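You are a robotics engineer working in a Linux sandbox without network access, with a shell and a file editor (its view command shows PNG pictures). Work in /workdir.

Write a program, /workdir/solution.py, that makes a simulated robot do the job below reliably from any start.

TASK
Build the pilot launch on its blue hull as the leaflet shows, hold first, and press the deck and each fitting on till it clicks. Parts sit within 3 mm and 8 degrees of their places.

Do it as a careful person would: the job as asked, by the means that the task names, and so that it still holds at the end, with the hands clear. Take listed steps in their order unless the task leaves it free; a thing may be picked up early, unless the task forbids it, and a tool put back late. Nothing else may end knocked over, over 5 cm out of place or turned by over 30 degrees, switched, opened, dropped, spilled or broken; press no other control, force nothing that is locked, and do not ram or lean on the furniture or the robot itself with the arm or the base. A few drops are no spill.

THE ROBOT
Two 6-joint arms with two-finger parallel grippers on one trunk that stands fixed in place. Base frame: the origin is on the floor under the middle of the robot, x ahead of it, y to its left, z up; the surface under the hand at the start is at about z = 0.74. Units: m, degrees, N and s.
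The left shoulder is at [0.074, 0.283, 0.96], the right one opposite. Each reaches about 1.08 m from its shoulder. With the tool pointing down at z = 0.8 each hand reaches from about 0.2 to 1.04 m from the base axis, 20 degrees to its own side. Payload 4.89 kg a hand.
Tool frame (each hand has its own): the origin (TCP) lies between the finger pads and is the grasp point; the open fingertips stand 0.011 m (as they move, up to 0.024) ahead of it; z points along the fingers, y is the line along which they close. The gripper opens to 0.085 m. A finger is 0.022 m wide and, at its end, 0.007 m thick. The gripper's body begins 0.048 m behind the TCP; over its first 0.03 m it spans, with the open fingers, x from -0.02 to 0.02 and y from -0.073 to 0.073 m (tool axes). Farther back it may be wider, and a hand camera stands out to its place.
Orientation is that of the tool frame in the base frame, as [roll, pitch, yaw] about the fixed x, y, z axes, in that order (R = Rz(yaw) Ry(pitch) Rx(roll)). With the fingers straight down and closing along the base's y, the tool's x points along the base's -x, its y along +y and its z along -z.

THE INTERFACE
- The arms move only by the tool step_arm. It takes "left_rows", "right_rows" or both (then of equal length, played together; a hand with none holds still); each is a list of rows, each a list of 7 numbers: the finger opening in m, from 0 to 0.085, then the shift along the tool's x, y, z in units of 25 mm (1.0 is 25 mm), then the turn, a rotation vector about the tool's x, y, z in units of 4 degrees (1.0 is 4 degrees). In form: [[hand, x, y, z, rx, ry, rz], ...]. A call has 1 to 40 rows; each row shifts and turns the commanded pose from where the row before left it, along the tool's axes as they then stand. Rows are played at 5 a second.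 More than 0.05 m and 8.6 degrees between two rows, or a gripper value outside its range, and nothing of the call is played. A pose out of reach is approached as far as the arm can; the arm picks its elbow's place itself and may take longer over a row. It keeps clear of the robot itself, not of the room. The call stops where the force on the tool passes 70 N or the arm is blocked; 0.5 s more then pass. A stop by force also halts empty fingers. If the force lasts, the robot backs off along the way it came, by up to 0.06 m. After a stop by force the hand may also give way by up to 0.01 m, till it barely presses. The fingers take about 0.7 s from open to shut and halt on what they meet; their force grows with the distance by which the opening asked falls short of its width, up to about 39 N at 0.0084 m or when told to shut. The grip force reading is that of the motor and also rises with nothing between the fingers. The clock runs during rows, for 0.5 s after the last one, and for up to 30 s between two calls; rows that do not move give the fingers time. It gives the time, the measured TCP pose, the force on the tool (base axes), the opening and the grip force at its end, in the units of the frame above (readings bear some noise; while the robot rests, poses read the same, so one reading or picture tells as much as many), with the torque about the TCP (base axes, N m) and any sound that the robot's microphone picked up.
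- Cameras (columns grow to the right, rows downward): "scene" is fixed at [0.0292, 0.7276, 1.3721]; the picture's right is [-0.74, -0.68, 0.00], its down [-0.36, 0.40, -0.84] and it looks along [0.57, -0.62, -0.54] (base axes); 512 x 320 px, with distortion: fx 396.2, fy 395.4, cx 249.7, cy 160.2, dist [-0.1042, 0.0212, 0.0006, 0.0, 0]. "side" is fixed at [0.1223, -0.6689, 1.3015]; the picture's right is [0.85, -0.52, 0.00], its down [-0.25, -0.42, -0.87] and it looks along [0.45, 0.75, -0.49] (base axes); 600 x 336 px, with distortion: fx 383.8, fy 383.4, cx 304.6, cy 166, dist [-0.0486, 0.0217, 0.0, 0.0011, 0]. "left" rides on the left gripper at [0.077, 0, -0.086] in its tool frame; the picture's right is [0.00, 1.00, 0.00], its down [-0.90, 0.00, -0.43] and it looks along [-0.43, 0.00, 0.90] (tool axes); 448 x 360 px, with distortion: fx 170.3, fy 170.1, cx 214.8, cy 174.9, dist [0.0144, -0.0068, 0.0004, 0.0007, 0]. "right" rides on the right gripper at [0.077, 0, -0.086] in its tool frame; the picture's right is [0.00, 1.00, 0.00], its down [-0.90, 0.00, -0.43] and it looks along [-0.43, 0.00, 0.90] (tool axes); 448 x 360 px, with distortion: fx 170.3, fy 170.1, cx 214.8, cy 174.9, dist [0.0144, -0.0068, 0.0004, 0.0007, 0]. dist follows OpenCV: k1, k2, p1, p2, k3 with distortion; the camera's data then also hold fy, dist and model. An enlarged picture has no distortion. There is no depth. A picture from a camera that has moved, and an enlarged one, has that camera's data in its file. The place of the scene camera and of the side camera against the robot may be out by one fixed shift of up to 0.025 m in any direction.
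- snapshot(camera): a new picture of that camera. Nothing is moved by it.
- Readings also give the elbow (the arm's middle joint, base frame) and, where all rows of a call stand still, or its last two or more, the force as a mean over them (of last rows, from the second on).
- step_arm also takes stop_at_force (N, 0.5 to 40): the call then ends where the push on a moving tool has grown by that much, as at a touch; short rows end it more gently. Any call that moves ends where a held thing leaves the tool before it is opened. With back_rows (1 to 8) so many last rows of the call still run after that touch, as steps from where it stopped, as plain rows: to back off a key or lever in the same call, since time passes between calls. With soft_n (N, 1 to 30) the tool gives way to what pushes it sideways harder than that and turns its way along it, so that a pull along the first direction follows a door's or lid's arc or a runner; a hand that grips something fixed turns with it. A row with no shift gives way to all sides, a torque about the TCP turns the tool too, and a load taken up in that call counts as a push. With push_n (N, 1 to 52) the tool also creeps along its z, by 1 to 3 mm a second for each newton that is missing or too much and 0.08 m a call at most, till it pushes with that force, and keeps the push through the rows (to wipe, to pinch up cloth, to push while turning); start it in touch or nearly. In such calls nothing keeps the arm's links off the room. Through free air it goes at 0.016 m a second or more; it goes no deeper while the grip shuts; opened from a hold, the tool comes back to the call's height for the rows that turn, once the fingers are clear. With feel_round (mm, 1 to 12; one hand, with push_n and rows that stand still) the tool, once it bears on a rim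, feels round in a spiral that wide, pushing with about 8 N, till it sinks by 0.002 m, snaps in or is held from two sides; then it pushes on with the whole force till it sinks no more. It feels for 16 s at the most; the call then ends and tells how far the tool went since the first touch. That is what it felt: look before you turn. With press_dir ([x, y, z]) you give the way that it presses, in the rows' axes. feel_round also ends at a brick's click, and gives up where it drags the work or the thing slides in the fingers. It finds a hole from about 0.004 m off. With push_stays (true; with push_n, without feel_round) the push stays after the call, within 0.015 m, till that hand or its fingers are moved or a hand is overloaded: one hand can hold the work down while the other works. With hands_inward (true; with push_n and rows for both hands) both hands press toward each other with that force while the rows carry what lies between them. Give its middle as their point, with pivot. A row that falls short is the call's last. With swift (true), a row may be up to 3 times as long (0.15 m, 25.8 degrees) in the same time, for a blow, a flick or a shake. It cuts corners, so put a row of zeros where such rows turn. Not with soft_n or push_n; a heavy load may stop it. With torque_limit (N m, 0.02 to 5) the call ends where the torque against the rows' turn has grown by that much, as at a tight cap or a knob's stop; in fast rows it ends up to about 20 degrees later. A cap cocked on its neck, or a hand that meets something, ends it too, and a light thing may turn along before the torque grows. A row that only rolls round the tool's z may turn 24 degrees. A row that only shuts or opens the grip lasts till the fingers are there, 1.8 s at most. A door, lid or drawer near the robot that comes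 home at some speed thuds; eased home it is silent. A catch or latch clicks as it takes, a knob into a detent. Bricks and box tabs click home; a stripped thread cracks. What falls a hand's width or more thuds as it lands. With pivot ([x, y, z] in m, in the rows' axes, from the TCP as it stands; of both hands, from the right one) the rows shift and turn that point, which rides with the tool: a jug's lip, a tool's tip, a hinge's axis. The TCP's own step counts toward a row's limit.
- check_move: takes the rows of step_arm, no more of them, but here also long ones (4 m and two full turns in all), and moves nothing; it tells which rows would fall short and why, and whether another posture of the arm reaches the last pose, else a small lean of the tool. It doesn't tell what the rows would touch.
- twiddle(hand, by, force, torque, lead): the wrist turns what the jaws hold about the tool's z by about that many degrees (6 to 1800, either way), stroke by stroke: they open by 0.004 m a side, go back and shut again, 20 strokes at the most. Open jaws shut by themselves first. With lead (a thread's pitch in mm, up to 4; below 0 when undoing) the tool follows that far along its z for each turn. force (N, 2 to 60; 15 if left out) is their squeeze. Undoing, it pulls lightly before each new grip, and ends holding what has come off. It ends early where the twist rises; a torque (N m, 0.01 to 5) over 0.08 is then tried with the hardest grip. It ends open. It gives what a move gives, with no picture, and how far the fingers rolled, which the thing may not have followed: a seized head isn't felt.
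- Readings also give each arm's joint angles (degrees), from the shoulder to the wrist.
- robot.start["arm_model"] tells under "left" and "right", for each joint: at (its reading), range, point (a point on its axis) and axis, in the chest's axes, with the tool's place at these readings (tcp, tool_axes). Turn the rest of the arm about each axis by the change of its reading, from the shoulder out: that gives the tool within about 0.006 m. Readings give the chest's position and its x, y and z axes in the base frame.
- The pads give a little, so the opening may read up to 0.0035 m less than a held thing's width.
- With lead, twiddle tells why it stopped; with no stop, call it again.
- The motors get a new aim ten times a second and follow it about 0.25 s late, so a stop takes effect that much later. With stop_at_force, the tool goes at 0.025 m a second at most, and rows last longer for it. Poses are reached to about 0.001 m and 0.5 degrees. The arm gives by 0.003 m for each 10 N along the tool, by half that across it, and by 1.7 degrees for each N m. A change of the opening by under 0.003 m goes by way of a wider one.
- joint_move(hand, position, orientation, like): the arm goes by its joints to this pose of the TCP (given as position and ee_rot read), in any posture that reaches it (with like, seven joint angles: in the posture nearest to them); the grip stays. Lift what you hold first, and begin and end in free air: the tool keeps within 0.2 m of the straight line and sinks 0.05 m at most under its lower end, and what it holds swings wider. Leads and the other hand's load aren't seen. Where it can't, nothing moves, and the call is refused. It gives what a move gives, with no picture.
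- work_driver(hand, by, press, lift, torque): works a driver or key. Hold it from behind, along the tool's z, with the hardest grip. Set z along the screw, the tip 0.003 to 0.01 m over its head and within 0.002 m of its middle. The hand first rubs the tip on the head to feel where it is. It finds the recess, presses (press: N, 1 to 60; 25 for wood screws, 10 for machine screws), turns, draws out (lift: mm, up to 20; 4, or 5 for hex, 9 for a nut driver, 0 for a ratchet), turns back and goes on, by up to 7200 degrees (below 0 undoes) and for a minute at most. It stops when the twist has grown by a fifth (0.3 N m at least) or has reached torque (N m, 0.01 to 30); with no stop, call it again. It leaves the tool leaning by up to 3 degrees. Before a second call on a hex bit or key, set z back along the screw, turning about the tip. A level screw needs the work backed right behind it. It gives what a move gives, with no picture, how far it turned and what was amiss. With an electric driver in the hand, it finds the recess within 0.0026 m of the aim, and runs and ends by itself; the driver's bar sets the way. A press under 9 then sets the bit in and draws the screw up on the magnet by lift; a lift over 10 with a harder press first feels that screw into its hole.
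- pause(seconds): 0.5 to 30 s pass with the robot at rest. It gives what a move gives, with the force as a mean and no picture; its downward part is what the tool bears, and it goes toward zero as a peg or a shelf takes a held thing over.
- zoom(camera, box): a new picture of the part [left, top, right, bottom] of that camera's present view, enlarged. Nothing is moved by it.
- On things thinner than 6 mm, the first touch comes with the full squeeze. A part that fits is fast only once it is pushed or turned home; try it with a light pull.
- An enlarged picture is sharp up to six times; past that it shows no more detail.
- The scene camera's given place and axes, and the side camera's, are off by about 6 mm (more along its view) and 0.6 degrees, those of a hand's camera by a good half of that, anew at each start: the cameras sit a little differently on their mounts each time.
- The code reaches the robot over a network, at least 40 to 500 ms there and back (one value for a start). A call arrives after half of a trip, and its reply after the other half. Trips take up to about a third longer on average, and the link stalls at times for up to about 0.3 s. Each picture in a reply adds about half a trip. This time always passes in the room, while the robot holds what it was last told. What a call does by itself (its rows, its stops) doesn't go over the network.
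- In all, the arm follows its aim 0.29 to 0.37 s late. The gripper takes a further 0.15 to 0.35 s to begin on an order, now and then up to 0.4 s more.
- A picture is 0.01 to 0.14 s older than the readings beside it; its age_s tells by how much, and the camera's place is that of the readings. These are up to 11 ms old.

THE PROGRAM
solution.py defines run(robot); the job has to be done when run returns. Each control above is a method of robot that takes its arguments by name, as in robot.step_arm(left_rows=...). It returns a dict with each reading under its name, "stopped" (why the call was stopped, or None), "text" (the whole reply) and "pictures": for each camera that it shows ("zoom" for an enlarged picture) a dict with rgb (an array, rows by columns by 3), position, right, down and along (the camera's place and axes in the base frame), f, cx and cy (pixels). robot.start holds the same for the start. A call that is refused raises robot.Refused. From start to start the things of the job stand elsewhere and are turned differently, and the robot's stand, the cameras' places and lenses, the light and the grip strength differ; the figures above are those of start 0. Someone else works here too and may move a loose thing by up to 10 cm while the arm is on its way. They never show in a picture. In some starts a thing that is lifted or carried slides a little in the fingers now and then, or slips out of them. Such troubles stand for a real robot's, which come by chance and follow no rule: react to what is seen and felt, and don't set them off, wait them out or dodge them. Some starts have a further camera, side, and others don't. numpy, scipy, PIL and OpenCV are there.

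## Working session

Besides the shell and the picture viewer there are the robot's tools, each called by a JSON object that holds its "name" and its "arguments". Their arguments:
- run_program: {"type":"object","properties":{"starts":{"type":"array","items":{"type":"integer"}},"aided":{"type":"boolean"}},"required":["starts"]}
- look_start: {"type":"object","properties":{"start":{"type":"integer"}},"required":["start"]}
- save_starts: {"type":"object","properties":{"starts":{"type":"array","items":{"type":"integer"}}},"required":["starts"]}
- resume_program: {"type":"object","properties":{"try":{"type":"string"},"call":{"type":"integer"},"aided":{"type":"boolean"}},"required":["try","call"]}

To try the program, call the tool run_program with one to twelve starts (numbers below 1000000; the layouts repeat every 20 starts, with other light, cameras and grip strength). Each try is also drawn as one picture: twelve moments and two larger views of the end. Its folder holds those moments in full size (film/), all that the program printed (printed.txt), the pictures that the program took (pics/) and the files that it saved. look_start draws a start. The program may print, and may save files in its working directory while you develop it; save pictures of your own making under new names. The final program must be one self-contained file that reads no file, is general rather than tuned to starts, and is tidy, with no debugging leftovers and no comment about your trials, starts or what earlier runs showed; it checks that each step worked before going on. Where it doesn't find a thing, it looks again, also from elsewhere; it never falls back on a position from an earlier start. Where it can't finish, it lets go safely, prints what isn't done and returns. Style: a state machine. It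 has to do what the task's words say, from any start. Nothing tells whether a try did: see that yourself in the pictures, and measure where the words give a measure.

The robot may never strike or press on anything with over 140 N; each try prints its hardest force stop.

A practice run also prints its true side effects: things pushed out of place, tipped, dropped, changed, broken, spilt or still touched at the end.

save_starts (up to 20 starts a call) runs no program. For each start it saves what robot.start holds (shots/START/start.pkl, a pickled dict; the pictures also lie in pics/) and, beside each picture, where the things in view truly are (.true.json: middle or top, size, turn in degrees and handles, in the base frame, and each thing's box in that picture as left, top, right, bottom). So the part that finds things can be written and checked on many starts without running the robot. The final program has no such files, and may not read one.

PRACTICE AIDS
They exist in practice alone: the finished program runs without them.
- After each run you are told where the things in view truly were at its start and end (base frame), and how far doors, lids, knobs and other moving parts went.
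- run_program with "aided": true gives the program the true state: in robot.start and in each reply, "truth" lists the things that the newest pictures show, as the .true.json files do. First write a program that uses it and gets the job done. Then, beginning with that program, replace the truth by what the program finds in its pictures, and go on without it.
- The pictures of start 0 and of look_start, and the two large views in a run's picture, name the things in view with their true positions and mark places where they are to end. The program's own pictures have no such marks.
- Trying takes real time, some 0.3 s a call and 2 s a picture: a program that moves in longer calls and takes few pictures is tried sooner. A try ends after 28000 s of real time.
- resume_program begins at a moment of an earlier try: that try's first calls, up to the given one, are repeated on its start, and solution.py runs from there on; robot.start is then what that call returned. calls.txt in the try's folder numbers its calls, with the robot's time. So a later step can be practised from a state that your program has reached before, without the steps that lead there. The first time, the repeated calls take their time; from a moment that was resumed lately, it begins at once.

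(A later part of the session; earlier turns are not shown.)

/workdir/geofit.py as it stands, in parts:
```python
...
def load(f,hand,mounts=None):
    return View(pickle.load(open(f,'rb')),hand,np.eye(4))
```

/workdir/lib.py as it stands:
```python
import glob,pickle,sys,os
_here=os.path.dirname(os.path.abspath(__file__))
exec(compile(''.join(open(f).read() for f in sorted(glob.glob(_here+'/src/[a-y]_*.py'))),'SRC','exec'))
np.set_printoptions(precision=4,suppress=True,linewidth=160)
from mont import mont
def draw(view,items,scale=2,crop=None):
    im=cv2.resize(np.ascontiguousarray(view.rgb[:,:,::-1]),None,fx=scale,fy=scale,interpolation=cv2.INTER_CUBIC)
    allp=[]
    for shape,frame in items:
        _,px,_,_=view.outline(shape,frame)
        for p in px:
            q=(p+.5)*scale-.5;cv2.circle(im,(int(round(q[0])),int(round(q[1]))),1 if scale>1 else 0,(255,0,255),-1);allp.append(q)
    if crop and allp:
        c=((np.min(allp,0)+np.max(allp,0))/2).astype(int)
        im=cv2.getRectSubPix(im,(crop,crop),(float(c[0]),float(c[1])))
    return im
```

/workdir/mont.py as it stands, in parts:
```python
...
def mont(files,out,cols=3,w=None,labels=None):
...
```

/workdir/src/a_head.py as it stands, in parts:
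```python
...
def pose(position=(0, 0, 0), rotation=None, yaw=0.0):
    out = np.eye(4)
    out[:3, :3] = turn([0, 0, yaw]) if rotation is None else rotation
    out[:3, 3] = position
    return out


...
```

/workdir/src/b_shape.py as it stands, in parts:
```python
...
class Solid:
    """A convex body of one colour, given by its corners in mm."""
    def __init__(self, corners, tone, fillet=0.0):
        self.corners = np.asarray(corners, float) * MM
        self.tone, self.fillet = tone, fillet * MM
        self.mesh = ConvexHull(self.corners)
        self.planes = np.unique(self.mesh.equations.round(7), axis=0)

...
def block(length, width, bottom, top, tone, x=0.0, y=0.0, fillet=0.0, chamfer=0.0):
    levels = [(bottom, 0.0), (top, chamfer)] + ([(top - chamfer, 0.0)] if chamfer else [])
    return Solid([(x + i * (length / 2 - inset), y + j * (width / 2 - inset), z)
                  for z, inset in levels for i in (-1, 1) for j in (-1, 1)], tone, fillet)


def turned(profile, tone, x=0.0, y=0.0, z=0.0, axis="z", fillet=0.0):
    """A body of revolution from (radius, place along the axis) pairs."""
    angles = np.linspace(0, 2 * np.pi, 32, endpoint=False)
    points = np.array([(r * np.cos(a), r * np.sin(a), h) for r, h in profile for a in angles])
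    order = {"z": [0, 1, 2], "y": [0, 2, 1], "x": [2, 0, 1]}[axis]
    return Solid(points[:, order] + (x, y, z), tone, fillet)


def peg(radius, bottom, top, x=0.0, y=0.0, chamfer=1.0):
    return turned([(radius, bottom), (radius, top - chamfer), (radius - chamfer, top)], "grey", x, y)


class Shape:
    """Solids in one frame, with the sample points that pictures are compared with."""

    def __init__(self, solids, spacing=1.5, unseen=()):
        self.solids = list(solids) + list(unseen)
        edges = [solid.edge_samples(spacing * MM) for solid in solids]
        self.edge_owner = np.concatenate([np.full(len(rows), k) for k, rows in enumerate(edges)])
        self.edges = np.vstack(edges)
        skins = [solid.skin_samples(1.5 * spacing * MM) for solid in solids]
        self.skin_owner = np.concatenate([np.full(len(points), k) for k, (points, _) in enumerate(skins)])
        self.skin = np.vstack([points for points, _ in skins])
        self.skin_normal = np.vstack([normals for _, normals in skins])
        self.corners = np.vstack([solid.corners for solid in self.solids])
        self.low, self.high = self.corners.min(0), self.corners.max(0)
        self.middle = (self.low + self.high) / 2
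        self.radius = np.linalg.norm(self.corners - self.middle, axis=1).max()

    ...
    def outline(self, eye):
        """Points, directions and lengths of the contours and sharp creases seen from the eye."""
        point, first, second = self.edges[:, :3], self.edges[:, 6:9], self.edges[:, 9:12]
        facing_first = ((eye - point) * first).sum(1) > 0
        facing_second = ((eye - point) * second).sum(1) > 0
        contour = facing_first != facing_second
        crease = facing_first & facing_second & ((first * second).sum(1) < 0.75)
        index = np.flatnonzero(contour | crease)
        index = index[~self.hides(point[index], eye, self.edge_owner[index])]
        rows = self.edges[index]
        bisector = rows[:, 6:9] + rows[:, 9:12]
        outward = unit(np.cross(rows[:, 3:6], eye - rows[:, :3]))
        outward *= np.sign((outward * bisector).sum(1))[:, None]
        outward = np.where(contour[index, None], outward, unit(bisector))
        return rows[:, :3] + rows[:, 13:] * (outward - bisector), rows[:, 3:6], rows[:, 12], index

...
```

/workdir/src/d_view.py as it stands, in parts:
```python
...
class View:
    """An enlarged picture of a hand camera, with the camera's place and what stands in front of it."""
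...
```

```bash
cd /workdir; python3 mont.py pics/seat.png 2 1400 runs/009_start0/s0_0.png runs/009_start0/s1_0.png runs/009_start0/s2_0.png runs/009_start0/s3_0.png runs/009_start0/s0_1.png runs/009_start0/s3_1.png; cat mont.py; cat runs/009_start0/printed.txt; ls runs/009_start0 runs/008_start0 shots/0 shots/0/pics; cat fit7.py
```

```text
import sys,cv2,numpy as np
def mont(files,out,cols=3,w=None,labels=None):
    ims=[cv2.imread(f) if isinstance(f,str) else f for f in files]
    if w: ims=[cv2.resize(i,(w,int(i.shape[0]*w/i.shape[1])),interpolation=cv2.INTER_CUBIC if w>i.shape[1] else cv2.INTER_AREA) for i in ims]
    H=max(i.shape[0] for i in ims);W=max(i.shape[1] for i in ims)
    rows=(len(ims)+cols-1)//cols
    M=np.zeros((rows*H,cols*W,3),np.uint8)
    for k,i in enumerate(ims):
        i=i.copy()
        if labels: cv2.putText(i,str(labels[k]),(3,14),0,0.5,(0,255,255),1)
        M[k//cols*H:k//cols*H+i.shape[0],k%cols*W:k%cols*W+i.shape[1]]=i
    cv2.imwrite(out,M)
if __name__=='__main__':
    mont(sys.argv[4:],sys.argv[1],int(sys.argv[2]),int(sys.argv[3]) or None,labels=[f.split('/')[-1] for f in sys.argv[4:]])
start 188.5 [-33.7  -0.9 122.9] [180.0, 0.1, 89.9] [0.16, 0.05, -0.9] [0.03, 0.02, 0.03] 0.0379 38.8 [] []
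 touch 197.0 [-33.2  -0.5 116.2] [179.9, -0.1, 89.9] [1.4, 1.4, 0.9] [0.11, -0.06, -0.01] 0.0379 39.9 ["stopped in row 10 (left hand): the force on the tool changed by as much as was asked; the commanded pose now lies on the row's line, as far along as the tool got"] []
push12 199.8 [-33.2   0.2 115.1] [179.9, -0.6, 90.0] [-0.93, -1.89, 9.38] [0.47, 0.11, 0.06] 0.0379 38.6 [] []
soft 202.7 [-33.    0.6 114.2] [179.9, -0.7, 89.8] [0.31, -0.17, 10.75] [0.53, 0.13, -0.04] 0.0379 38.7 [] []
feel 205.9 [-36.1   0.8 109.9] [179.6, 2.9, 89.6] [-0.07, 2.35, 9.89] [0.11, -0.06, 0.04] 0.0379 38.8 ['the left tool went since the first touch: [-0.0001, 0.003, -0.0044]', 'heard: snap', 'stopped in row 10 (left hand): it sank and bears again, or is held from two sides; the commanded pose is now the measured one'] ['heard']
runs/008_start0:
b1_a.pkl
b1_a.png
b1_a.rd
b1_b.pkl
b1_b.png
b1_b.rd
b1_c.pkl
b1_c.png
b1_c.rd
b1_d.pkl
b1_d.png
b1_d.rd
b1_e.pkl
b1_e.png
b1_e.rd
b1_f.pkl
b1_f.png
b1_f.rd
b2_a.pkl
b2_a.png
b2_a.rd
b2_b.pkl
b2_b.png
b2_b.rd
b2_c.pkl
b2_c.png
b2_c.rd
b2_d.pkl
b2_d.png
b2_d.rd
b2_e.pkl
b2_e.png
b2_e.rd
b2_f.pkl
b2_f.png
b2_f.rd
calls.txt
deck_a.pkl
deck_a.png
deck_a.rd
deck_b.pkl
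deck_b.png
deck_b.rd
deck_c.pkl
deck_c.png
deck_c.rd
deck_d.pkl
deck_d.png
deck_d.rd
deck_e.pkl
deck_e.png
deck_e.rd
deck_f.pkl
deck_f.png
deck_f.rd
film
film.png
pics
printed.txt
servo_a.pkl
servo_a.png
servo_a.rd
servo_b.pkl
servo_b.png
servo_b.rd
servo_c.pkl
servo_c.png
servo_c.rd
servo_d.pkl
servo_d.png
servo_d.rd
servo_e.pkl
servo_e.png
servo_e.rd
servo_f.pkl
servo_f.png
servo_f.rd
solution.py
weight_a.pkl
weight_a.png
weight_a.rd
weight_b.pkl
weight_b.png
weight_b.rd
weight_c.pkl
weight_c.png
weight_c.rd
weight_d.pkl
weight_d.png
weight_d.rd
weight_e.pkl
weight_e.png
weight_e.rd
weight_f.pkl
weight_f.png
weight_f.rd

runs/009_start0:
calls.txt
film
film.png
pics
printed.txt
s0_0.pkl
s0_0.png
s0_1.pkl
s0_1.png
s1_0.pkl
s1_0.png
s1_1.pkl
s1_1.png
s2_0.pkl
s2_0.png
s2_1.pkl
s2_1.png
s3_0.pkl
s3_0.png
s3_1.pkl
s3_1.png
solution.py

shots/0:
pics
start.pkl

shots/0/pics:
000_left.json
000_left.png
000_left.true.json
000_right.json
000_right.png
000_right.true.json
000_scene.json
000_scene.png
000_scene.true.json
000_side.json
000_side.png
000_side.true.json
from geofit import *
_,Fs,mounts=pickle.load(open('hull1.pkl','rb'))
M={}
M['servo']=(lambda p:Shape([block(26,14,0,p['h'],'blue',fillet=p['f']),turned([(p['r'],p['z']),(p['r'],p['t'])],'white')]),dict(h=22,f=.8,r=6.5,z=24.5,t=27),[0.709,0.349],55,'left')
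M['motor']=(lambda p:Shape([block(p['l'],24,0,20,'metal',x=p['x'],fillet=p['f']),block(4,24,0,20,'red',x=p['xr'],fillet=1.5),block(4,p['w2'],0,20,'metal',x=p['xp'],fillet=1.5),turned([(p['r'],p['s0']),(p['r'],-18)],'brass',z=p['z'],axis='x')]),dict(l=28,x=0,f=3,xr=16,xp=-16,w2=22,r=4,s0=-27,z=11),[0.508,0.3935],17,'left')
M['post']=(lambda p:Shape([turned([(p['r'],0),(p['r'],p['a']),(p['w'],p['b'])],'brass'),turned([(p['w'],p['b']),(p['w'],p['c'])],'brass'),turned([(p['w'],p['c']),(p['r'],p['d']),(p['r'],p['e']),(p['q'],p['t'])],'brass')]),dict(r=10,a=10,w=7.5,b=14,c=19,d=23,e=25,q=7,t=26),[0.818,-0.26],0,'right')
M['winch']=(lambda p:Shape([block(20,30,0,p['h'],'dark',fillet=.8),*[block(p['l'],p['t'],p['h'],p['H'],'dark',y=s*p['y'],fillet=.8) for s in(-1,1)],turned([(p['r'],-12),(p['r'],12)],'brass',z=p['z'],axis='y')]),dict(h=9,l=17,t=3,H=26,y=13.5,r=5.5,z=18),[0.386,-0.239],-45,'right')
M['raft']=(lambda p:Shape([block(p['l'],p['w'],0,p['h'],'dark',fillet=.8),turned([(p['r'],-p['L']),(p['r'],p['L'])],'white',z=p['z'],axis='y',fillet=1)]+[turned([(p['r']+.2,s*p['y']-.8),(p['r']+.2,s*p['y']+.8)],'orange',z=p['z'],axis='y') for s in(-1,1)]),dict(l=16,w=26,h=9,r=9,L=16,z=17,y=8),[0.727,0.051],-96,'right')
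M['dome']=(lambda p:Shape([turned([(p['r0'],0),(p['R'],p['a'])],'white'),turned([(p['R'],p['a']),(p['R'],p['b'])],'blue'),turned([(p['R'],p['b']),(p['R'],p['c']),(p['q'],p['d']),(p['q2'],p['t'])],'white')]),dict(r0=10,R=11,a=5,b=7,c=11,q=9,d=16,q2=5,t=18),[0.5215,-0.094],0,'right')
M['mast']=(lambda p:Shape([turned([(p['R'],0),(p['R'],p['a'])],'yellow'),turned([(p['r'],p['a']),(p['r'],p['t'])],'yellow'),turned([(p['q'],p['b']),(p['q'],p['c'])],'red'),turned([(p['q'],p['d']),(p['q'],p['e'])],'white')]),dict(R=7.5,a=16,r=3,t=58,q=4.5,b=36,c=40,d=46,e=50),[0.7385,-0.2755],0,'right')
M['cabin']=(lambda p:Shape([block(88,54,0,p['h'],'white',fillet=p['f']),block(p['L'],p['W'],p['h'],p['t'],'grey',x=p['x'],chamfer=1.4),peg(p['r'],p['h'],p['pt'],p['px'])]),dict(h=26,f=1.5,L=46,W=40,t=32,x=13,r=3,pt=33,px=-31),[0.486,0.013],116,'right')
M['wheelhouse']=(lambda p:Shape([block(52,46,0,p['h'],'orange',fillet=p['f']),block(p['L'],p['W'],p['h'],p['t'],'grey',chamfer=1.4)]+[block(.4,p['ww'],p['w0'],p['w1'],'dark',x=26,y=k*p['wy']) for k in(-1,0,1)]+[block(p['sw'],.4,p['w0'],p['w1'],'dark',x=x,y=s*23) for s in(-1,1) for x in(p['xa'],p['xb'])]),dict(h=27,f=1.5,L=48,W=42,t=33,ww=12,w0=12,w1=22,wy=14,sw=13,xa=15,xb=0),[0.75,-0.17],-105,'right')
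M['roof']=(lambda p:Shape([block(p['l'],p['w'],0,p['h'],'white',fillet=p['f']),peg(p['r1'],p['h'],p['t'],p['x1']),peg(p['r2'],p['h'],p['t'],p['x2']),block(p['vl'],p['vw'],p['v0'],p['v1'],'dark',x=p['vx'])]),dict(l=56,w=50,h=9,f=1.5,r1=3,r2=4.5,t=16,x1=-14,x2=13,vl=5,vw=46,v0=6,v1=8,vx=30),[0.547,-0.2575],-46,'right')
M['deck']=(lambda p:Shape([block(202,88,0,p['h'],'plank',fillet=p['f']),block(p['L'],p['W'],p['h'],p['t'],'grey',x=p['x'],chamfer=1.4),block(p['bl'],p['bw'],p['h'],p['bt'],'white',x=p['bx'],fillet=1.5),peg(p['r'],p['bt'],p['pt'],p['bx']),block(p['rl'],p['rw'],p['h'],p['t'],'grey',x=p['rx'],chamfer=1.4)]),dict(h=10,f=1,L=82,W=48,t=16,x=40,bl=40,bw=38,bt=30,bx=-39,r=6,pt=37,rl=10,rw=20,rx=-84),[0.456,0.183],-87,'left')
items=[]
for n,(mk,par,xy,yaw,h) in M.items():
    fs=[f'{n}_{k}' for k in range(4) if (n,k) not in(('raft',1),)] if n!='deck' else [f'deck{a}_{k}' for a in'AB' for k in range(4)]
    items.append(dict(name=n,make=mk,par=par,free=[],frame=pose([*xy,Fs[h][2,3]],yaw=yaw),views=[load(f'runs/005_start0/{f}.pkl',h) for f in fs],spread=[.01,.01,1e-7,1e-5,1e-5,1e-5 if n in('post','dome','mast') else 5]))
geofit(items,mounts,[14,10,8,6,5],fitcam=False,verbose=False)
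for I in items:I['free']=[k for k in I['par'] if k!='f']
geofit(items,mounts,[6,5,5,4,3,3],fitcam=False,verbose=False)
for I in items:I['free']=[k for k in I['par']]
geofit(items,mounts,[2,2,2,2],fitcam=False)
mont([draw(v,[(I['shape'],I['frame'])],1,300) for I in items[1:] for v in I['views'][1:3]],'pics/b.png',6)
```

View /workdir/start0/pics/000_scene.png

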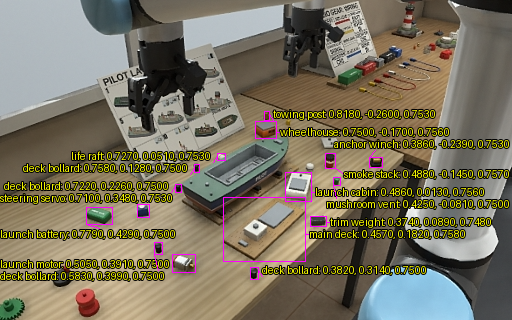

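View /workdir/pics/seat.png

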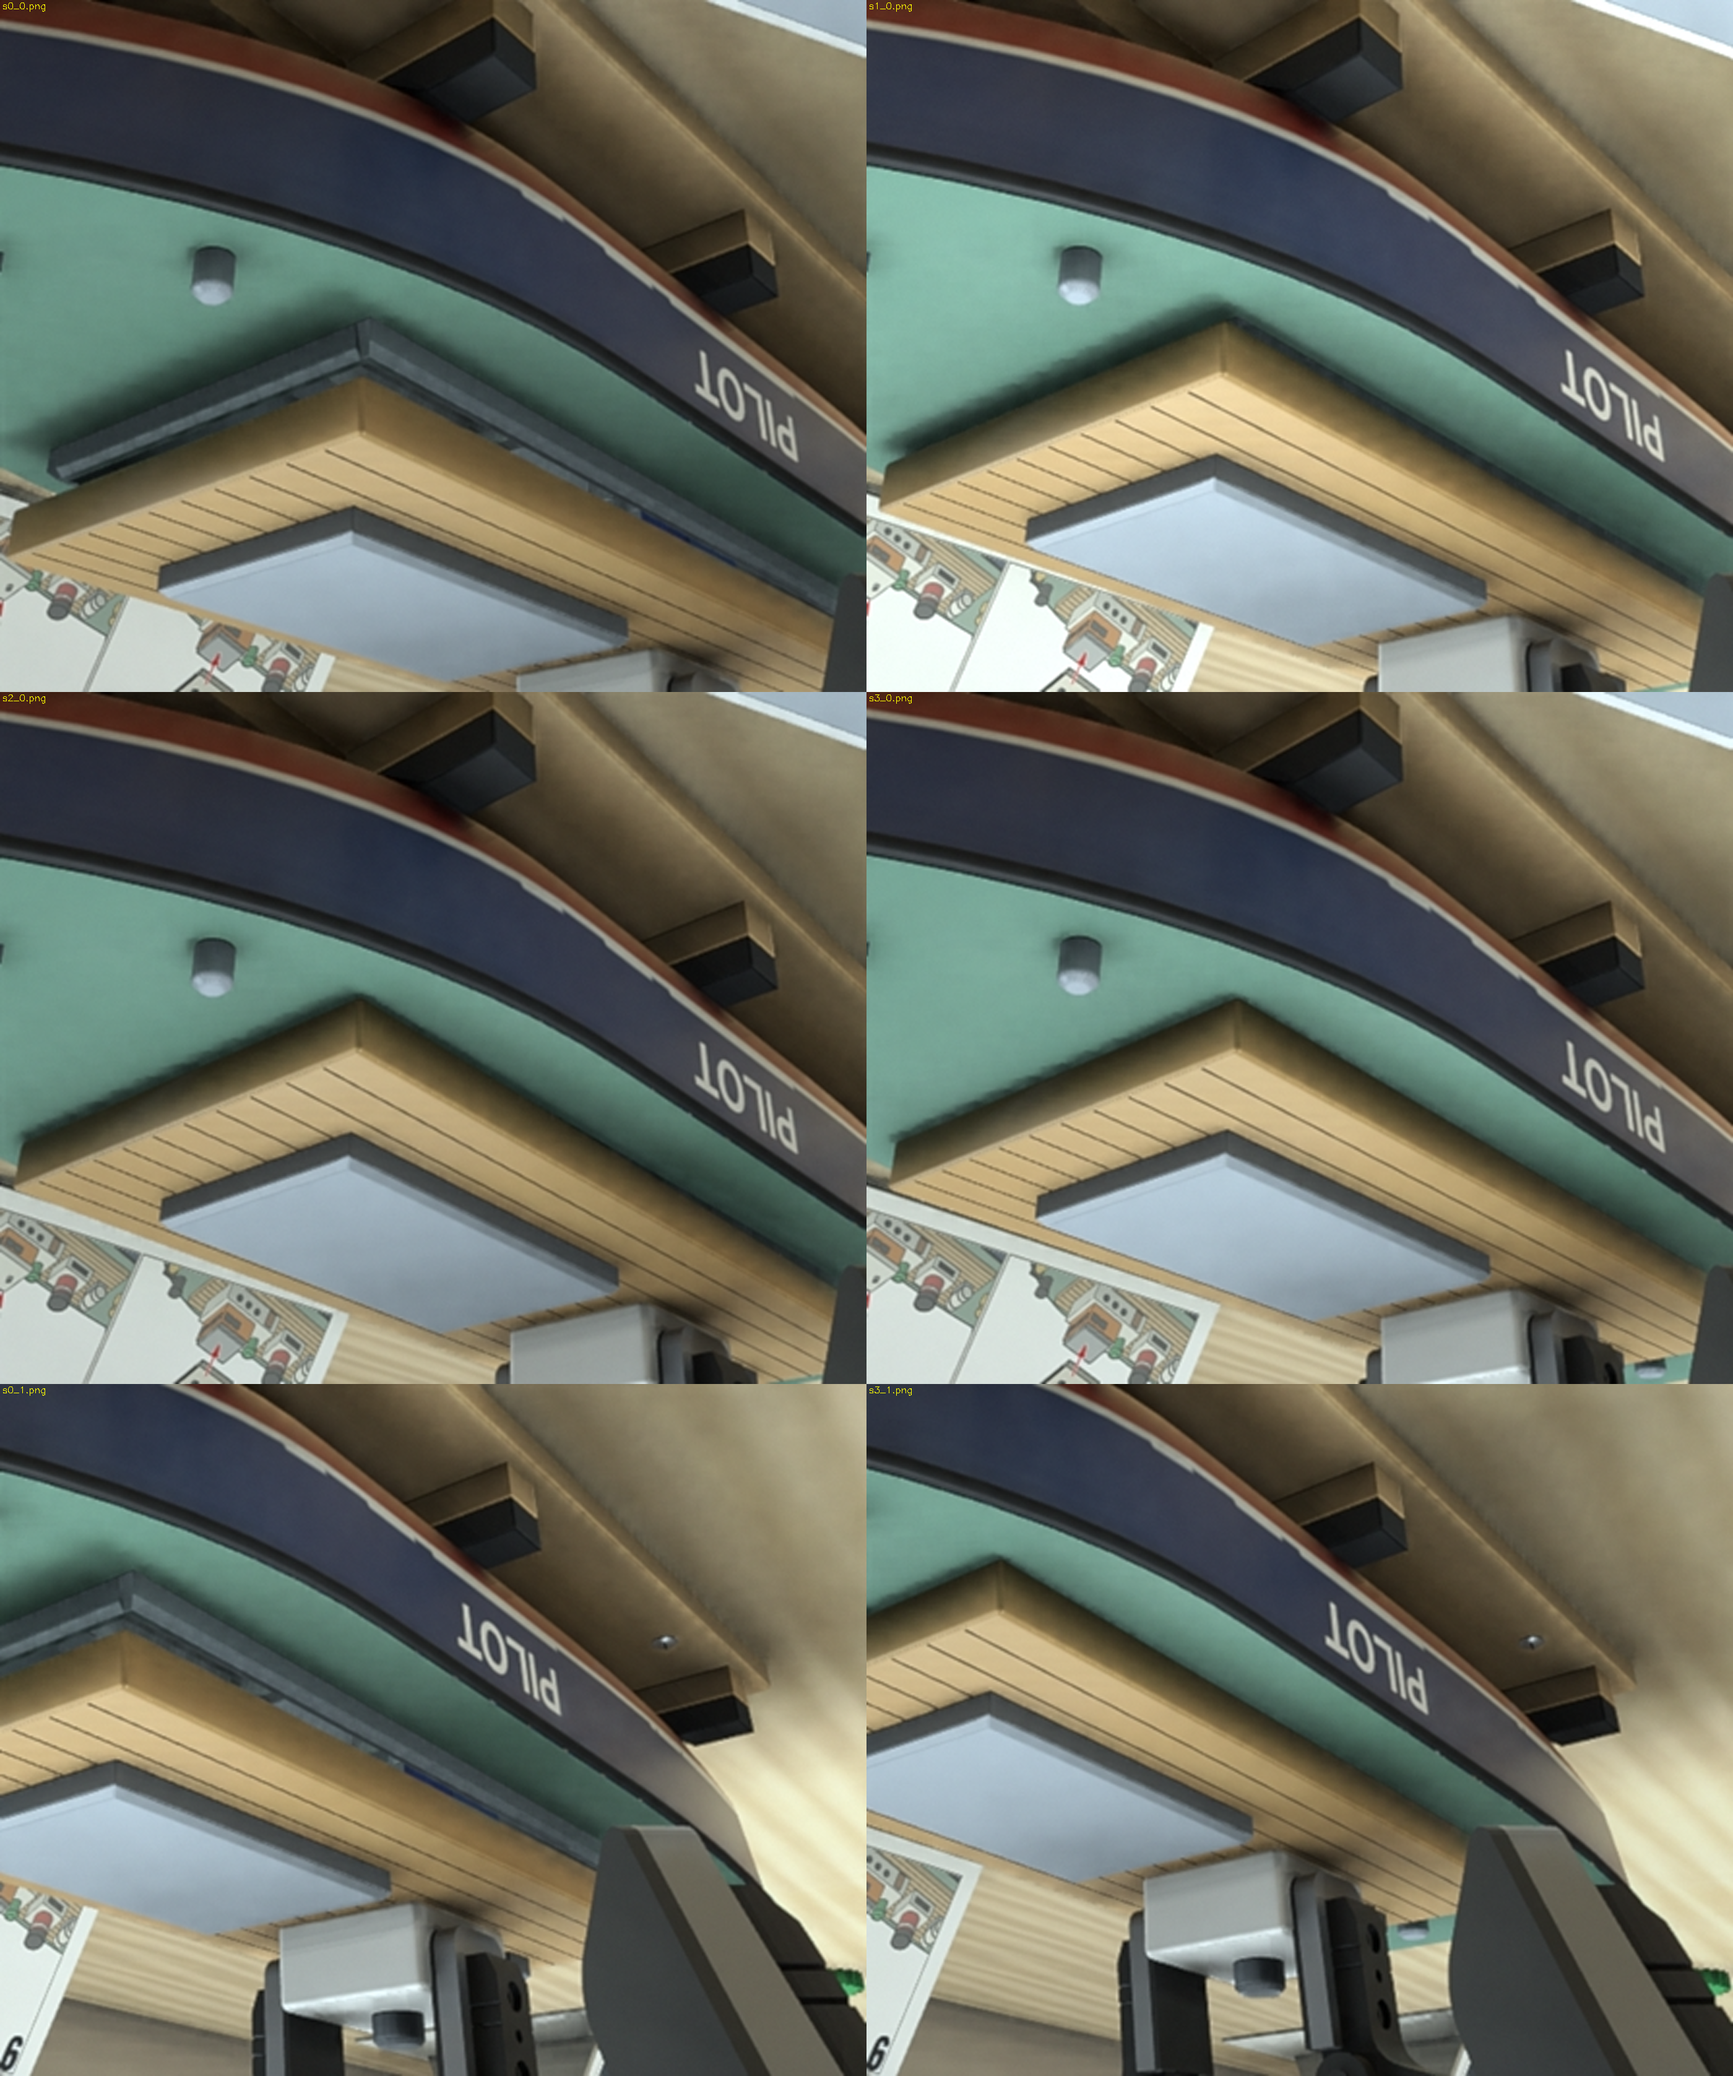

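```bash
cd /workdir; cat > /tmp/a.py <<'E'
import pickle,numpy as np,json,glob
np.set_printoptions(precision=3,suppress=True,linewidth=160)
s=pickle.load(open('shots/0/start.pkl','rb'))
print(list(s.keys()))
print(json.dumps(s['arm_model']))
for i in range(20):
    s=pickle.load(open(f'shots/{i}/start.pkl','rb'))
    T={}
    for f in glob.glob(f'shots/{i}/pics/*.true.json'):
        j=json.load(open(f))
        for t in (j if isinstance(j,list) else j.get('things',[])):
            T[t['name']+str(t.get('middle',t.get('centre')))]=t
    if i==0:print(list(T.values())[:2])
    print(i,s['left_position'],s['right_position'],s['left_ee_rot'],s['right_ee_rot'],s['chest position'],len(T))
E
python3 /tmp/a.py; head -c 600 shots/0/pics/000_left.true.json; cat runs/009_start0/calls.txt | tail -20
```

```text
['stopped', 'text', 'time_s', 'left_position', 'left_ee_rot', 'left_contact_force', 'left_moment', 'left_finger_gap', 'left_grasp_force', 'left_joint angles', 'left_elbow', 'right_position', 'right_ee_rot', 'right_contact_force', 'right_moment', 'right_finger_gap', 'right_grasp_force', 'right_joint angles', 'right_elbow', 'chest position', 'chest axes', 'pictures', 'arm_model']
{"left": {"at": [-5.92, 2.51, 0.0, 101.31, 103.82, 90.0, -5.92], "range": [[-170.0, 170.0], [-95.0, 112.0], [0.0, 0.0], [2.0, 164.0], [-66.0, 273.0], [-170.0, 170.0], [-175.0, 175.0]], "point": [[0.06, 0.42, 0.0], [0.0742, 0.2827, 0.0], [0.0742, 0.2827, 0.0], [0.0792, 0.415, 0.4246], [0.4579, 0.4542, 0.331], [0.471, 0.3279, 0.331], [0.5704, 0.3382, 0.231]], "axis": [[0.0, 0.0, -1.0], [-0.1031, 0.9947, 0.0], [0.0, 0.0, 0.0], [-0.1031, 0.9947, 0.0], [0.1031, -0.9947, 0.0], [0.9947, 0.1031, 0.0001], [-0.0001, 0.0, 1.0]], "slides": [false, false, false, false, false, false, false], "tcp": [0.5705, 0.3382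, 0.0889], "tool_axes": [[-1.0, 0.0, -0.0001], [0.0, 1.0, 0.0], [0.0001, 0.0, -1.0]]}, "right": {"at": [22.14, 14.7, 0.0, 88.45, 103.18, 90.01, 22.13], "range": [[-170.0, 170.0], [-95.0, 112.0], [0.0, 0.0], [2.0, 164.0], [-66.0, 273.0], [-170.0, 170.0], [-175.0, 175.0]], "point": [[0.06, -0.42, 0.0], [0.008, -0.2922, 0.0], [0.008, -0.2922, 0.0], [0.1572, -0.3729, 0.4111], [0.5108, -0.229, 0.3219], [0.463, -0.1114, 0.3219], [0.5557, -0.0737, 0.222]], "axis": [[0.0, 0.0, 1.0], [-0.3768, 0.9263, 0.0], [0.0, 0.0, 0.0], [-0.3768, 0.9263, 0.0], [0.3768, -0.9263, 0.0], [-0.9263, -0.3768, -0.0005], [0.0005, 0.0001, -1.0]], "slides": [false, false, false, false, false, false, false], "tcp": [0.5557, -0.0737, 0.0799], "tool_axes": [[-1.0, -0.0001, -0.0005], [-0.0001, 1.0, 0.0001], [0.0005, 0.0001, -1.0]]}}
[{'name': 'steering servo', 'centre': [0.71, 0.348, 0.753], 'size': [0.026, 0.014, 0.027], 'yaw': 55.0, 'tilt': 0, 'foot_top_z': [0.74, 0.767], 'box': [212, 182, 223, 194]}, {'name': 'launch motor', 'centre': [0.505, 0.391, 0.75], 'size': [0.045, 0.024, 0.02], 'yaw': 17.0, 'tilt': 0, 'foot_top_z': [0.74, 0.76], 'box': [232, 91, 247, 115]}]
0 [0.5705, 0.3381, 1.0489] [0.5558, -0.0738, 1.0398] [-180.0, 0.0, -180.0] [-180.0, 0.0, -180.0] [-0.0, -0.0001, 0.9602] 16
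1 [0.6983, 0.3863, 1.0271] [0.5526, -0.0938, 1.1098] [-180.0, 0.0, 180.0] [-180.0, 0.0, -180.0] [0.0001, 0.0, 0.9602] 16
2 [0.5665, 0.283, 1.0926] [0.5538, -0.2631, 1.1215] [180.0, 0.0, -180.0] [-180.0, 0.0, 180.0] [-0.0, -0.0001, 0.96] 16
3 [0.5055, 0.2419, 1.0637] [0.6732, -0.3083, 1.0375] [180.0, 0.0, 180.0] [-180.0, 0.0, 180.0] [0.0001, 0.0002, 0.96] 16
4 [0.5436, 0.3322, 1.0626] [0.531, -0.1798, 1.0294] [180.0, 0.0, -180.0] [180.0, 0.0, -180.0] [-0.0, 0.0, 0.9599] 16
5 [0.6458, 0.3055, 1.081] [0.6054, -0.1557, 1.0418] [180.0, 0.0, -180.0] [180.0, 0.0, 180.0] [-0.0001, 0.0001, 0.9599] 16
6 [0.4905, 0.2715, 1.1177] [0.5521, -0.0948, 1.0687] [-180.0, 0.0, -180.0] [180.0, 0.0, 180.0] [-0.0002, 0.0001, 0.9602] 16
7 [0.4979, 0.2579, 1.0938] [0.6003, -0.0766, 1.0347] [180.0, 0.0, 180.0] [180.0, 0.0, 180.0] [-0.0, -0.0001, 0.9601] 16
8 [0.5784, 0.3423, 1.1129] [0.5458, -0.1286, 1.0698] [-180.0, 0.0, -180.0] [180.0, 0.0, -180.0] [0.0, -0.0001, 0.96] 16
9 [0.6187, 0.3517, 1.1108] [0.5306, -0.1808, 1.0256] [-180.0, 0.0, -180.0] [-180.0, 0.0, 180.0] [0.0, -0.0001, 0.96] 16
10 [0.659, 0.3115, 1.0481] [0.513, -0.226, 1.1145] [-180.0, 0.0, -180.0] [180.0, 0.0, -180.0] [-0.0, 0.0001, 0.9599] 16
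11 [0.6251, 0.4197, 1.0554] [0.6376, -0.2047, 1.0725] [-180.0, 0.0, -180.0] [180.0, 0.0, -180.0] [0.0002, 0.0002, 0.9601] 16
12 [0.6204, 0.2691, 1.0792] [0.6022, -0.2451, 1.0144] [-180.0, 0.0, 180.0] [180.0, 0.0, -180.0] [-0.0002, 0.0, 0.9603] 16
13 [0.534, 0.1703, 1.1104] [0.6201, -0.358, 1.0648] [-180.0, 0.0, -179.9] [-179.8, 0.1, -179.9] [-0.0001, -0.0001, 0.96] 16
14 [0.5808, 0.3758, 1.0822] [0.5308, -0.1798, 1.0722] [-180.0, 0.0, 180.0] [180.0, 0.0, 180.0] [0.0001, 0.0001, 0.9601] 16
15 [0.5358, 0.319, 1.0926] [0.5559, -0.0728, 1.0664] [180.0, 0.0, -180.0] [-180.0, 0.0, 180.0] [-0.0001, -0.0002, 0.9599] 16
16 [0.5788, 0.356, 1.1129] [0.5513, -0.1018, 1.1131] [180.0, 0.0, -180.0] [180.0, 0.0, -180.0] [0.0, 0.0, 0.96] 16
17 [0.5288, 0.1857, 1.0765] [0.6484, -0.3359, 1.0551] [-180.0, 0.0, -180.0] [-180.0, 0.0, 180.0] [0.0001, -0.0, 0.96] 16
18 [0.6206, 0.4801, 1.0509] [0.5464, -0.1251, 1.0206] [-180.0, 0.0, -180.0] [-180.0, 0.0, -180.0] [0.0, 0.0001, 0.9599] 16
19 [0.6093, 0.2018, 1.0609] [0.6278, -0.2395, 1.0286] [-180.0, 0.0, -180.0] [180.0, 0.0, 180.0] [-0.0001, -0.0, 0.9599] 16
{"time_s": 0.0, "things": [{"name": "steering servo", "centre": [0.71, 0.348, 0.753], "size": [0.026, 0.014, 0.027], "yaw": 55.0, "tilt": 0, "foot_top_z": [0.74, 0.767], "box": [212, 182, 223, 194]}, {"name": "launch motor", "centre": [0.505, 0.391, 0.75], "size": [0.045, 0.024, 0.02], "yaw": 17.0, "tilt": 0, "foot_top_z": [0.74, 0.76], "box": [232, 91, 247, 115]}, {"name": "launch battery", "centre": [0.779, 0.429, 0.75], "size": [0.056, 0.03, 0.02], "yaw": 20.0, "tilt": 0, "foot_top_z": [0.74, 0.76], "box": [239, 199, 255, 219]}, {"name": "trim weight", "centre": [0.374, 0.089, 0.748], "size141 184.8 s step_arm
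142 186.5 s step_arm
143 187.4 s step_arm
144 187.4 s zoom
145 188.5 s pause
146 190.9 s step_arm
147 193.2 s step_arm
148 194.4 s pause
149 194.4 s zoom
150 194.5 s zoom
151 197.0 s step_arm
152 199.8 s step_arm
153 199.8 s zoom
154 199.9 s zoom
155 202.7 s step_arm
156 202.7 s zoom
157 202.8 s zoom
158 205.9 s step_arm
159 205.9 s zoom
160 206.0 s zoom
```

```bash
cd /workdir; python3 mont.py pics/a.png 5 360 $(for i in 0 1 2 3 4 5 6 7 8 9 10 11 12 13 14 15 16 17 18 19; do echo shots/$i/pics/000_right.png; done)
```

```text
(no output)
```

View /workdir/pics/a.png

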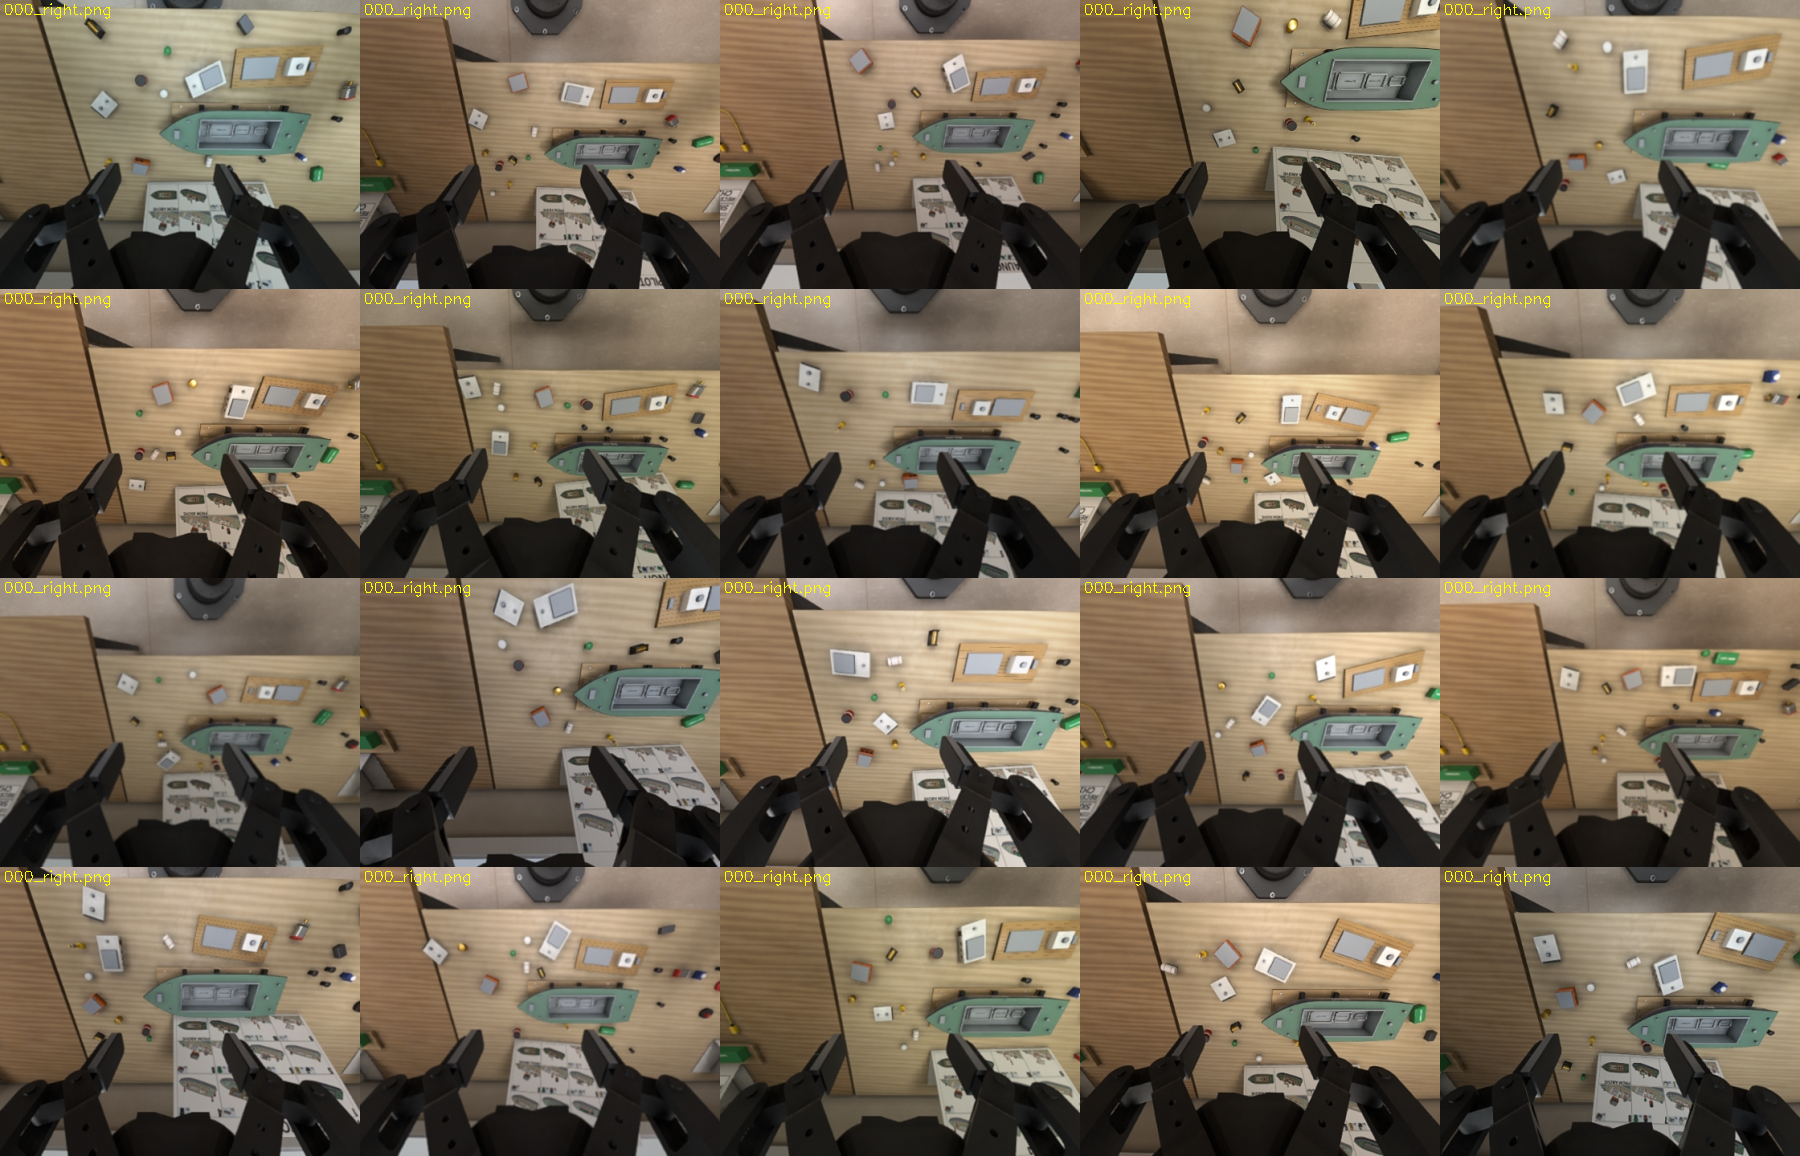

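```bash
cd /workdir; cat > src/c_parts.py <<'E'


# ---------------------------------------------------------------- the kit, in mm, x towards the bow

@dataclass(eq=False)
class Grip:
    """Where fingers take a part: closing direction (0 is across), width, place along x, band of heights."""
    angle: float
    width: float
    low: float
    high: float
    x: float = 0.0


@dataclass(eq=False)
class Kind:
    """A kind of part: shape, seats on the hull, the yaw after which it looks the same (0 if round), grips."""
    name: str
    shape: Shape
    seats: list
    period: float
    grips: list
    clicks: bool = True


def both_sides(make):
    return [make(side) for side in (-1, 1)]


KIT = [
    Kind("trim weight", Shape([block(18, 34, 0, 16, "lead", fillet=1)]),
         [(78, 0, 36)], 180, [Grip(0, 34, 7.5, 16), Grip(90, 18, 7.5, 16)], clicks=False),
    Kind("battery", Shape([block(56, 30, 0, 20, "cell", fillet=4)]),
         [(29, 0, 36)], 180, [Grip(0, 30, 8, 17), Grip(90, 56, 8, 17)], clicks=False),
    Kind("motor", Shape([block(28, 24, 0, 20, "steel", fillet=4), block(4, 24, 0, 20, "red", x=16, fillet=1.5),
                         block(4, 21, 0, 20, "steel", x=-16, fillet=1.5),
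                         turned([(3.8, -27), (3.8, -18)], "brass", z=11, axis="x")]),
         [(-29, 0, 36)], 360, [Grip(0, 24, 8, 17)], clicks=False),
    Kind("servo", Shape([block(26, 14, 0, 22, "blue", fillet=0.8), turned([(6.5, 25), (6.5, 27)], "white")]),
         [(-77, 0, 36)], 180, [Grip(0, 14, 8.5, 22), Grip(90, 26, 8.5, 22)], clicks=False),
    Kind("deck", Shape([block(202, 88, 0, 10, "plank", fillet=2), block(82, 48, 10, 16, "grey", x=40, chamfer=1.4),
                        block(40, 38, 10, 30, "white", x=-40, fillet=1.5), peg(6, 30, 37, x=-40),
                        block(10, 20, 10, 16, "grey", x=-84, chamfer=1.4)], spacing=2.5),
         [(0, 0, 70)], 360, [Grip(90, 40, 13, 30, x=-40), Grip(0, 38, 13, 30, x=-34)]),
    Kind("bollard", Shape([turned([(6.5, 0), (6.5, 16)], "dark"), turned([(8, 16), (8, 18), (6, 20)], "dark")]),
         [(x, y, 70) for x in (-147, 125) for y in (-35, 35)], 0, [Grip(0, 16, 4, 19)]),
    Kind("winch", Shape([block(20, 30, 0, 10.5, "dark", fillet=0.8),
                         *both_sides(lambda side: block(16, 3, 10.5, 26, "dark", y=13.5 * side, fillet=0.8)),
                         turned([(5.1, -12), (5.1, 12)], "brass", z=17.5, axis="y")]),
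         [(152, 0, 70)], 180, [Grip(0, 30, 4, 24), Grip(90, 20, 3, 10)]),
    Kind("towing post", Shape([turned([(10, 0), (10, 9), (7.5, 12.6)], "brass"),
                               turned([(7.5, 12.6), (7.5, 21)], "brass"),
                               turned([(7.5, 21), (10, 23.5), (10, 25), (8, 26)], "brass")]),
         [(-127, 0, 70)], 0, [Grip(0, 20, 3, 25)]),
    Kind("life raft", Shape([block(15.5, 26, 0, 11, "dark", fillet=0.8),
                             turned([(9, -16), (9, 16)], "white", z=17, axis="y", fillet=1),
                             *both_sides(lambda side: turned([(9.2, -0.8), (9.2, 0.8)], "orange", y=8 * side, z=17,
                                                             axis="y"))]),
         [(-84, 0, 80)], 180, [Grip(0, 32, 7, 24), Grip(90, 18, 7, 20)]),
    Kind("cabin", Shape([block(88, 54, 0, 26, "white", fillet=2), block(46, 40, 26, 32, "grey", x=12, chamfer=1.4),
                         peg(3, 26, 33, x=-31)], spacing=2),
         [(40, 0, 80)], 360, [Grip(0, 54, 6, 25)]),
    Kind("smoke stack", Shape([turned([(13, 0), (13, 16.5)], "red"), turned([(13, 16.5), (13, 22)], "white"),
                               turned([(13, 22), (13, 26)], "red"), turned([(13, 26), (13, 34)], "dark")]),
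         [(-40, 0, 100)], 0, [Grip(0, 26, 8, 32)]),
    Kind("vent", Shape([turned([(6.5, 0), (6.5, 13)], "green"),
                        turned([(6.5, 13), (9, 15), (9, 18), (5.7, 20.6)], "green")]),
         [(9, 0, 106)], 0, [Grip(0, 18, 4, 19)]),
    Kind("wheelhouse", Shape([block(52, 46, 0, 27, "orange", fillet=2), block(47, 41, 27, 33, "grey", chamfer=1.4),
                              *[block(0.4, 12, 13, 23, "glass", x=26, y=y) for y in (-14, 0, 14)],
                              *[block(12, 0.4, 13, 23, "glass", x=x, y=y) for x in (2, 16) for y in (-23, 23)]]),
         [(52, 0, 106)], 360, [Grip(0, 46, 6, 26), Grip(90, 52, 8, 26)]),
    Kind("roof", Shape([block(56, 50, 0, 10, "white", fillet=1.5), peg(3, 10, 17, x=-14), peg(4.5, 10, 17, x=14),
                        block(5, 44, 7, 9, "dark", x=30.5)]),
         [(52, 0, 133)], 360, [Grip(0, 50, 2, 10)]),
    Kind("radar dome", Shape([turned([(9.8, 0), (11, 6)], "white"), turned([(11, 6), (11, 8)], "blue"),
                              turned([(11, 8), (11, 12), (9, 16), (5, 18)], "white")]),
         [(66, 0, 143)], 0, [Grip(0, 22, 2.5, 13)]),
    Kind("mast", Shape([turned([(7.5, 0), (7.5, 16)], "yellow"), turned([(2.9, 16), (2.9, 56)], "yellow"),
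                        turned([(4.25, 36), (4.25, 41)], "red"), turned([(4.25, 46), (4.25, 51)], "white")]),
         [(38, 0, 143)], 0, [Grip(0, 15, 3, 16)]),
]

HALF_BEAM = [(-165.3, 52.4), (-150, 54.4), (-130, 56.6), (-120, 57.6), (-100, 58.8), (-80, 59.8), (-60, 60.5),
             (0, 60.7), (60, 60.5), (70, 60.0), (80, 59.3), (90, 57.7), (100, 55.4), (110, 52.6), (120, 49.3),
             (130, 45.1), (140, 40.4), (150, 35.1), (160, 28.9), (170, 21.7), (180, 13.7), (195.3, 0.5)]


def hull_slab(bottom, top, tone, grown=0.0):
    return Solid([(x + grown * np.sign(x), side * (y + grown), z)
                  for x, y in HALF_BEAM for side in (-1, 1) for z in (bottom, top)], tone)


HULL_TOP = [hull_slab(69.98, 70, "mint"), block(196, 82, 70, 76, "grey", chamfer=1.4),
            block(14, 24, 70, 76, "grey", x=152, chamfer=1.4), peg(4.4, 70, 77, x=-127),
            *[peg(2.9, 70, 77, x, y) for x in (-147, 125) for y in (-35, 35)]]
HULL_MARKS = Shape(HULL_TOP, creases=False)
HULL = Shape([*HULL_TOP, hull_slab(8, 69.9, "blue", 3), block(320, 136, 0, 10, "plank", x=7),
              *[block(14, 136, 10, 36, "dark", x=x) for x in (-110, 0, 100)]], spacing=2.5)
E
python3 - <<'E'
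import re
s=open('/workdir/src/b_shape.py').read()
s=s.replace("""    def __init__(self, solids, spacing=1.5, unseen=()):
        self.solids = list(solids) + list(unseen)
""","""    def __init__(self, solids, spacing=1.5, creases=True):
        self.solids, self.creases = solids, creases
""").replace("crease = facing_first & facing_second & ((first * second).sum(1) < 0.75)","crease = facing_first & facing_second & ((first * second).sum(1) < 0.75) & self.creases")
open('/workdir/src/b_shape.py','w').write(s)
E
cat > /tmp/g.py <<'E'
import sys;sys.path.insert(0,'/workdir')
from lib import *
_,Fs,mounts=pickle.load(open('hull1.pkl','rb'))
def fingertip(gap):
    return 0.011+0.0571*(np.sqrt(1-(0.635-(0.085-gap)/0.1142)**2)-0.772)
def gripper(gap):
    tip,half=fingertip(gap)/MM,gap/2/MM
    def limb(side,levels):
        return Solid([(i*x,side*y,z) for z,x,inner,outer in levels for i in(-1,1) for y in(inner,outer)],'dark')
    S=[]
    for side in(-1,1):
        S.append(limb(side,[(tip,11,half,half+7),(tip-38,11,half,half+9)]))
        S.append(limb(side,[(tip-12,8,half+5,half+9),(tip-38,9,half,half+18)]))
        S.append(limb(side,[(tip-38,19,half,half+20),(-50,20,5,45+half*0.66)]))
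    S.append(block(40,2*(52+half*.5),-78,-48,'dark'))
    S.append(block(110,130,-260,-78,'dark',x=0))
    S.append(block(60,70,-125,-72,'dark',x=72))
    return Shape(S,spacing=3)
ims=[]
for f in sorted(glob.glob('runs/006_start0/[GF]*.pkl')):
    rd=pickle.load(open(f[:-3]+'rd','rb'));pic=pickle.load(open(f,'rb'))
    d={h:np.linalg.norm(np.array(rd[h+'_position'])-pic['position']) for h in HANDS}
    cam=min(d,key=lambda h:abs(d[h]-0.1154));o=[h for h in HANDS if h!=cam][0]
    v=View(pic,cam,mounts[cam])
    who=o if 'G' in f else cam
    T=pose(np.array(rd[who+'_position']),Rotation.from_euler('xyz',rd[who+'_ee_rot'],degrees=True).as_matrix())
    print(f,cam,rd[who+'_finger_gap'])
    ims.append(draw(v,[(gripper(rd[who+'_finger_gap']),T)],2))
mont(ims,'pics/a.png',4,500)
E
python3 /tmp/g.py
```

```text
Traceback (most recent call last):
  File "/tmp/g.py", line 21, in <module>
    rd=pickle.load(open(f[:-3]+'rd','rb'));pic=pickle.load(open(f,'rb'))
                   ~~~~^^^^^^^^^^^^^^^^^^
FileNotFoundError: [Errno 2] No such file or directory: 'runs/006_start0/F0.rd'
```

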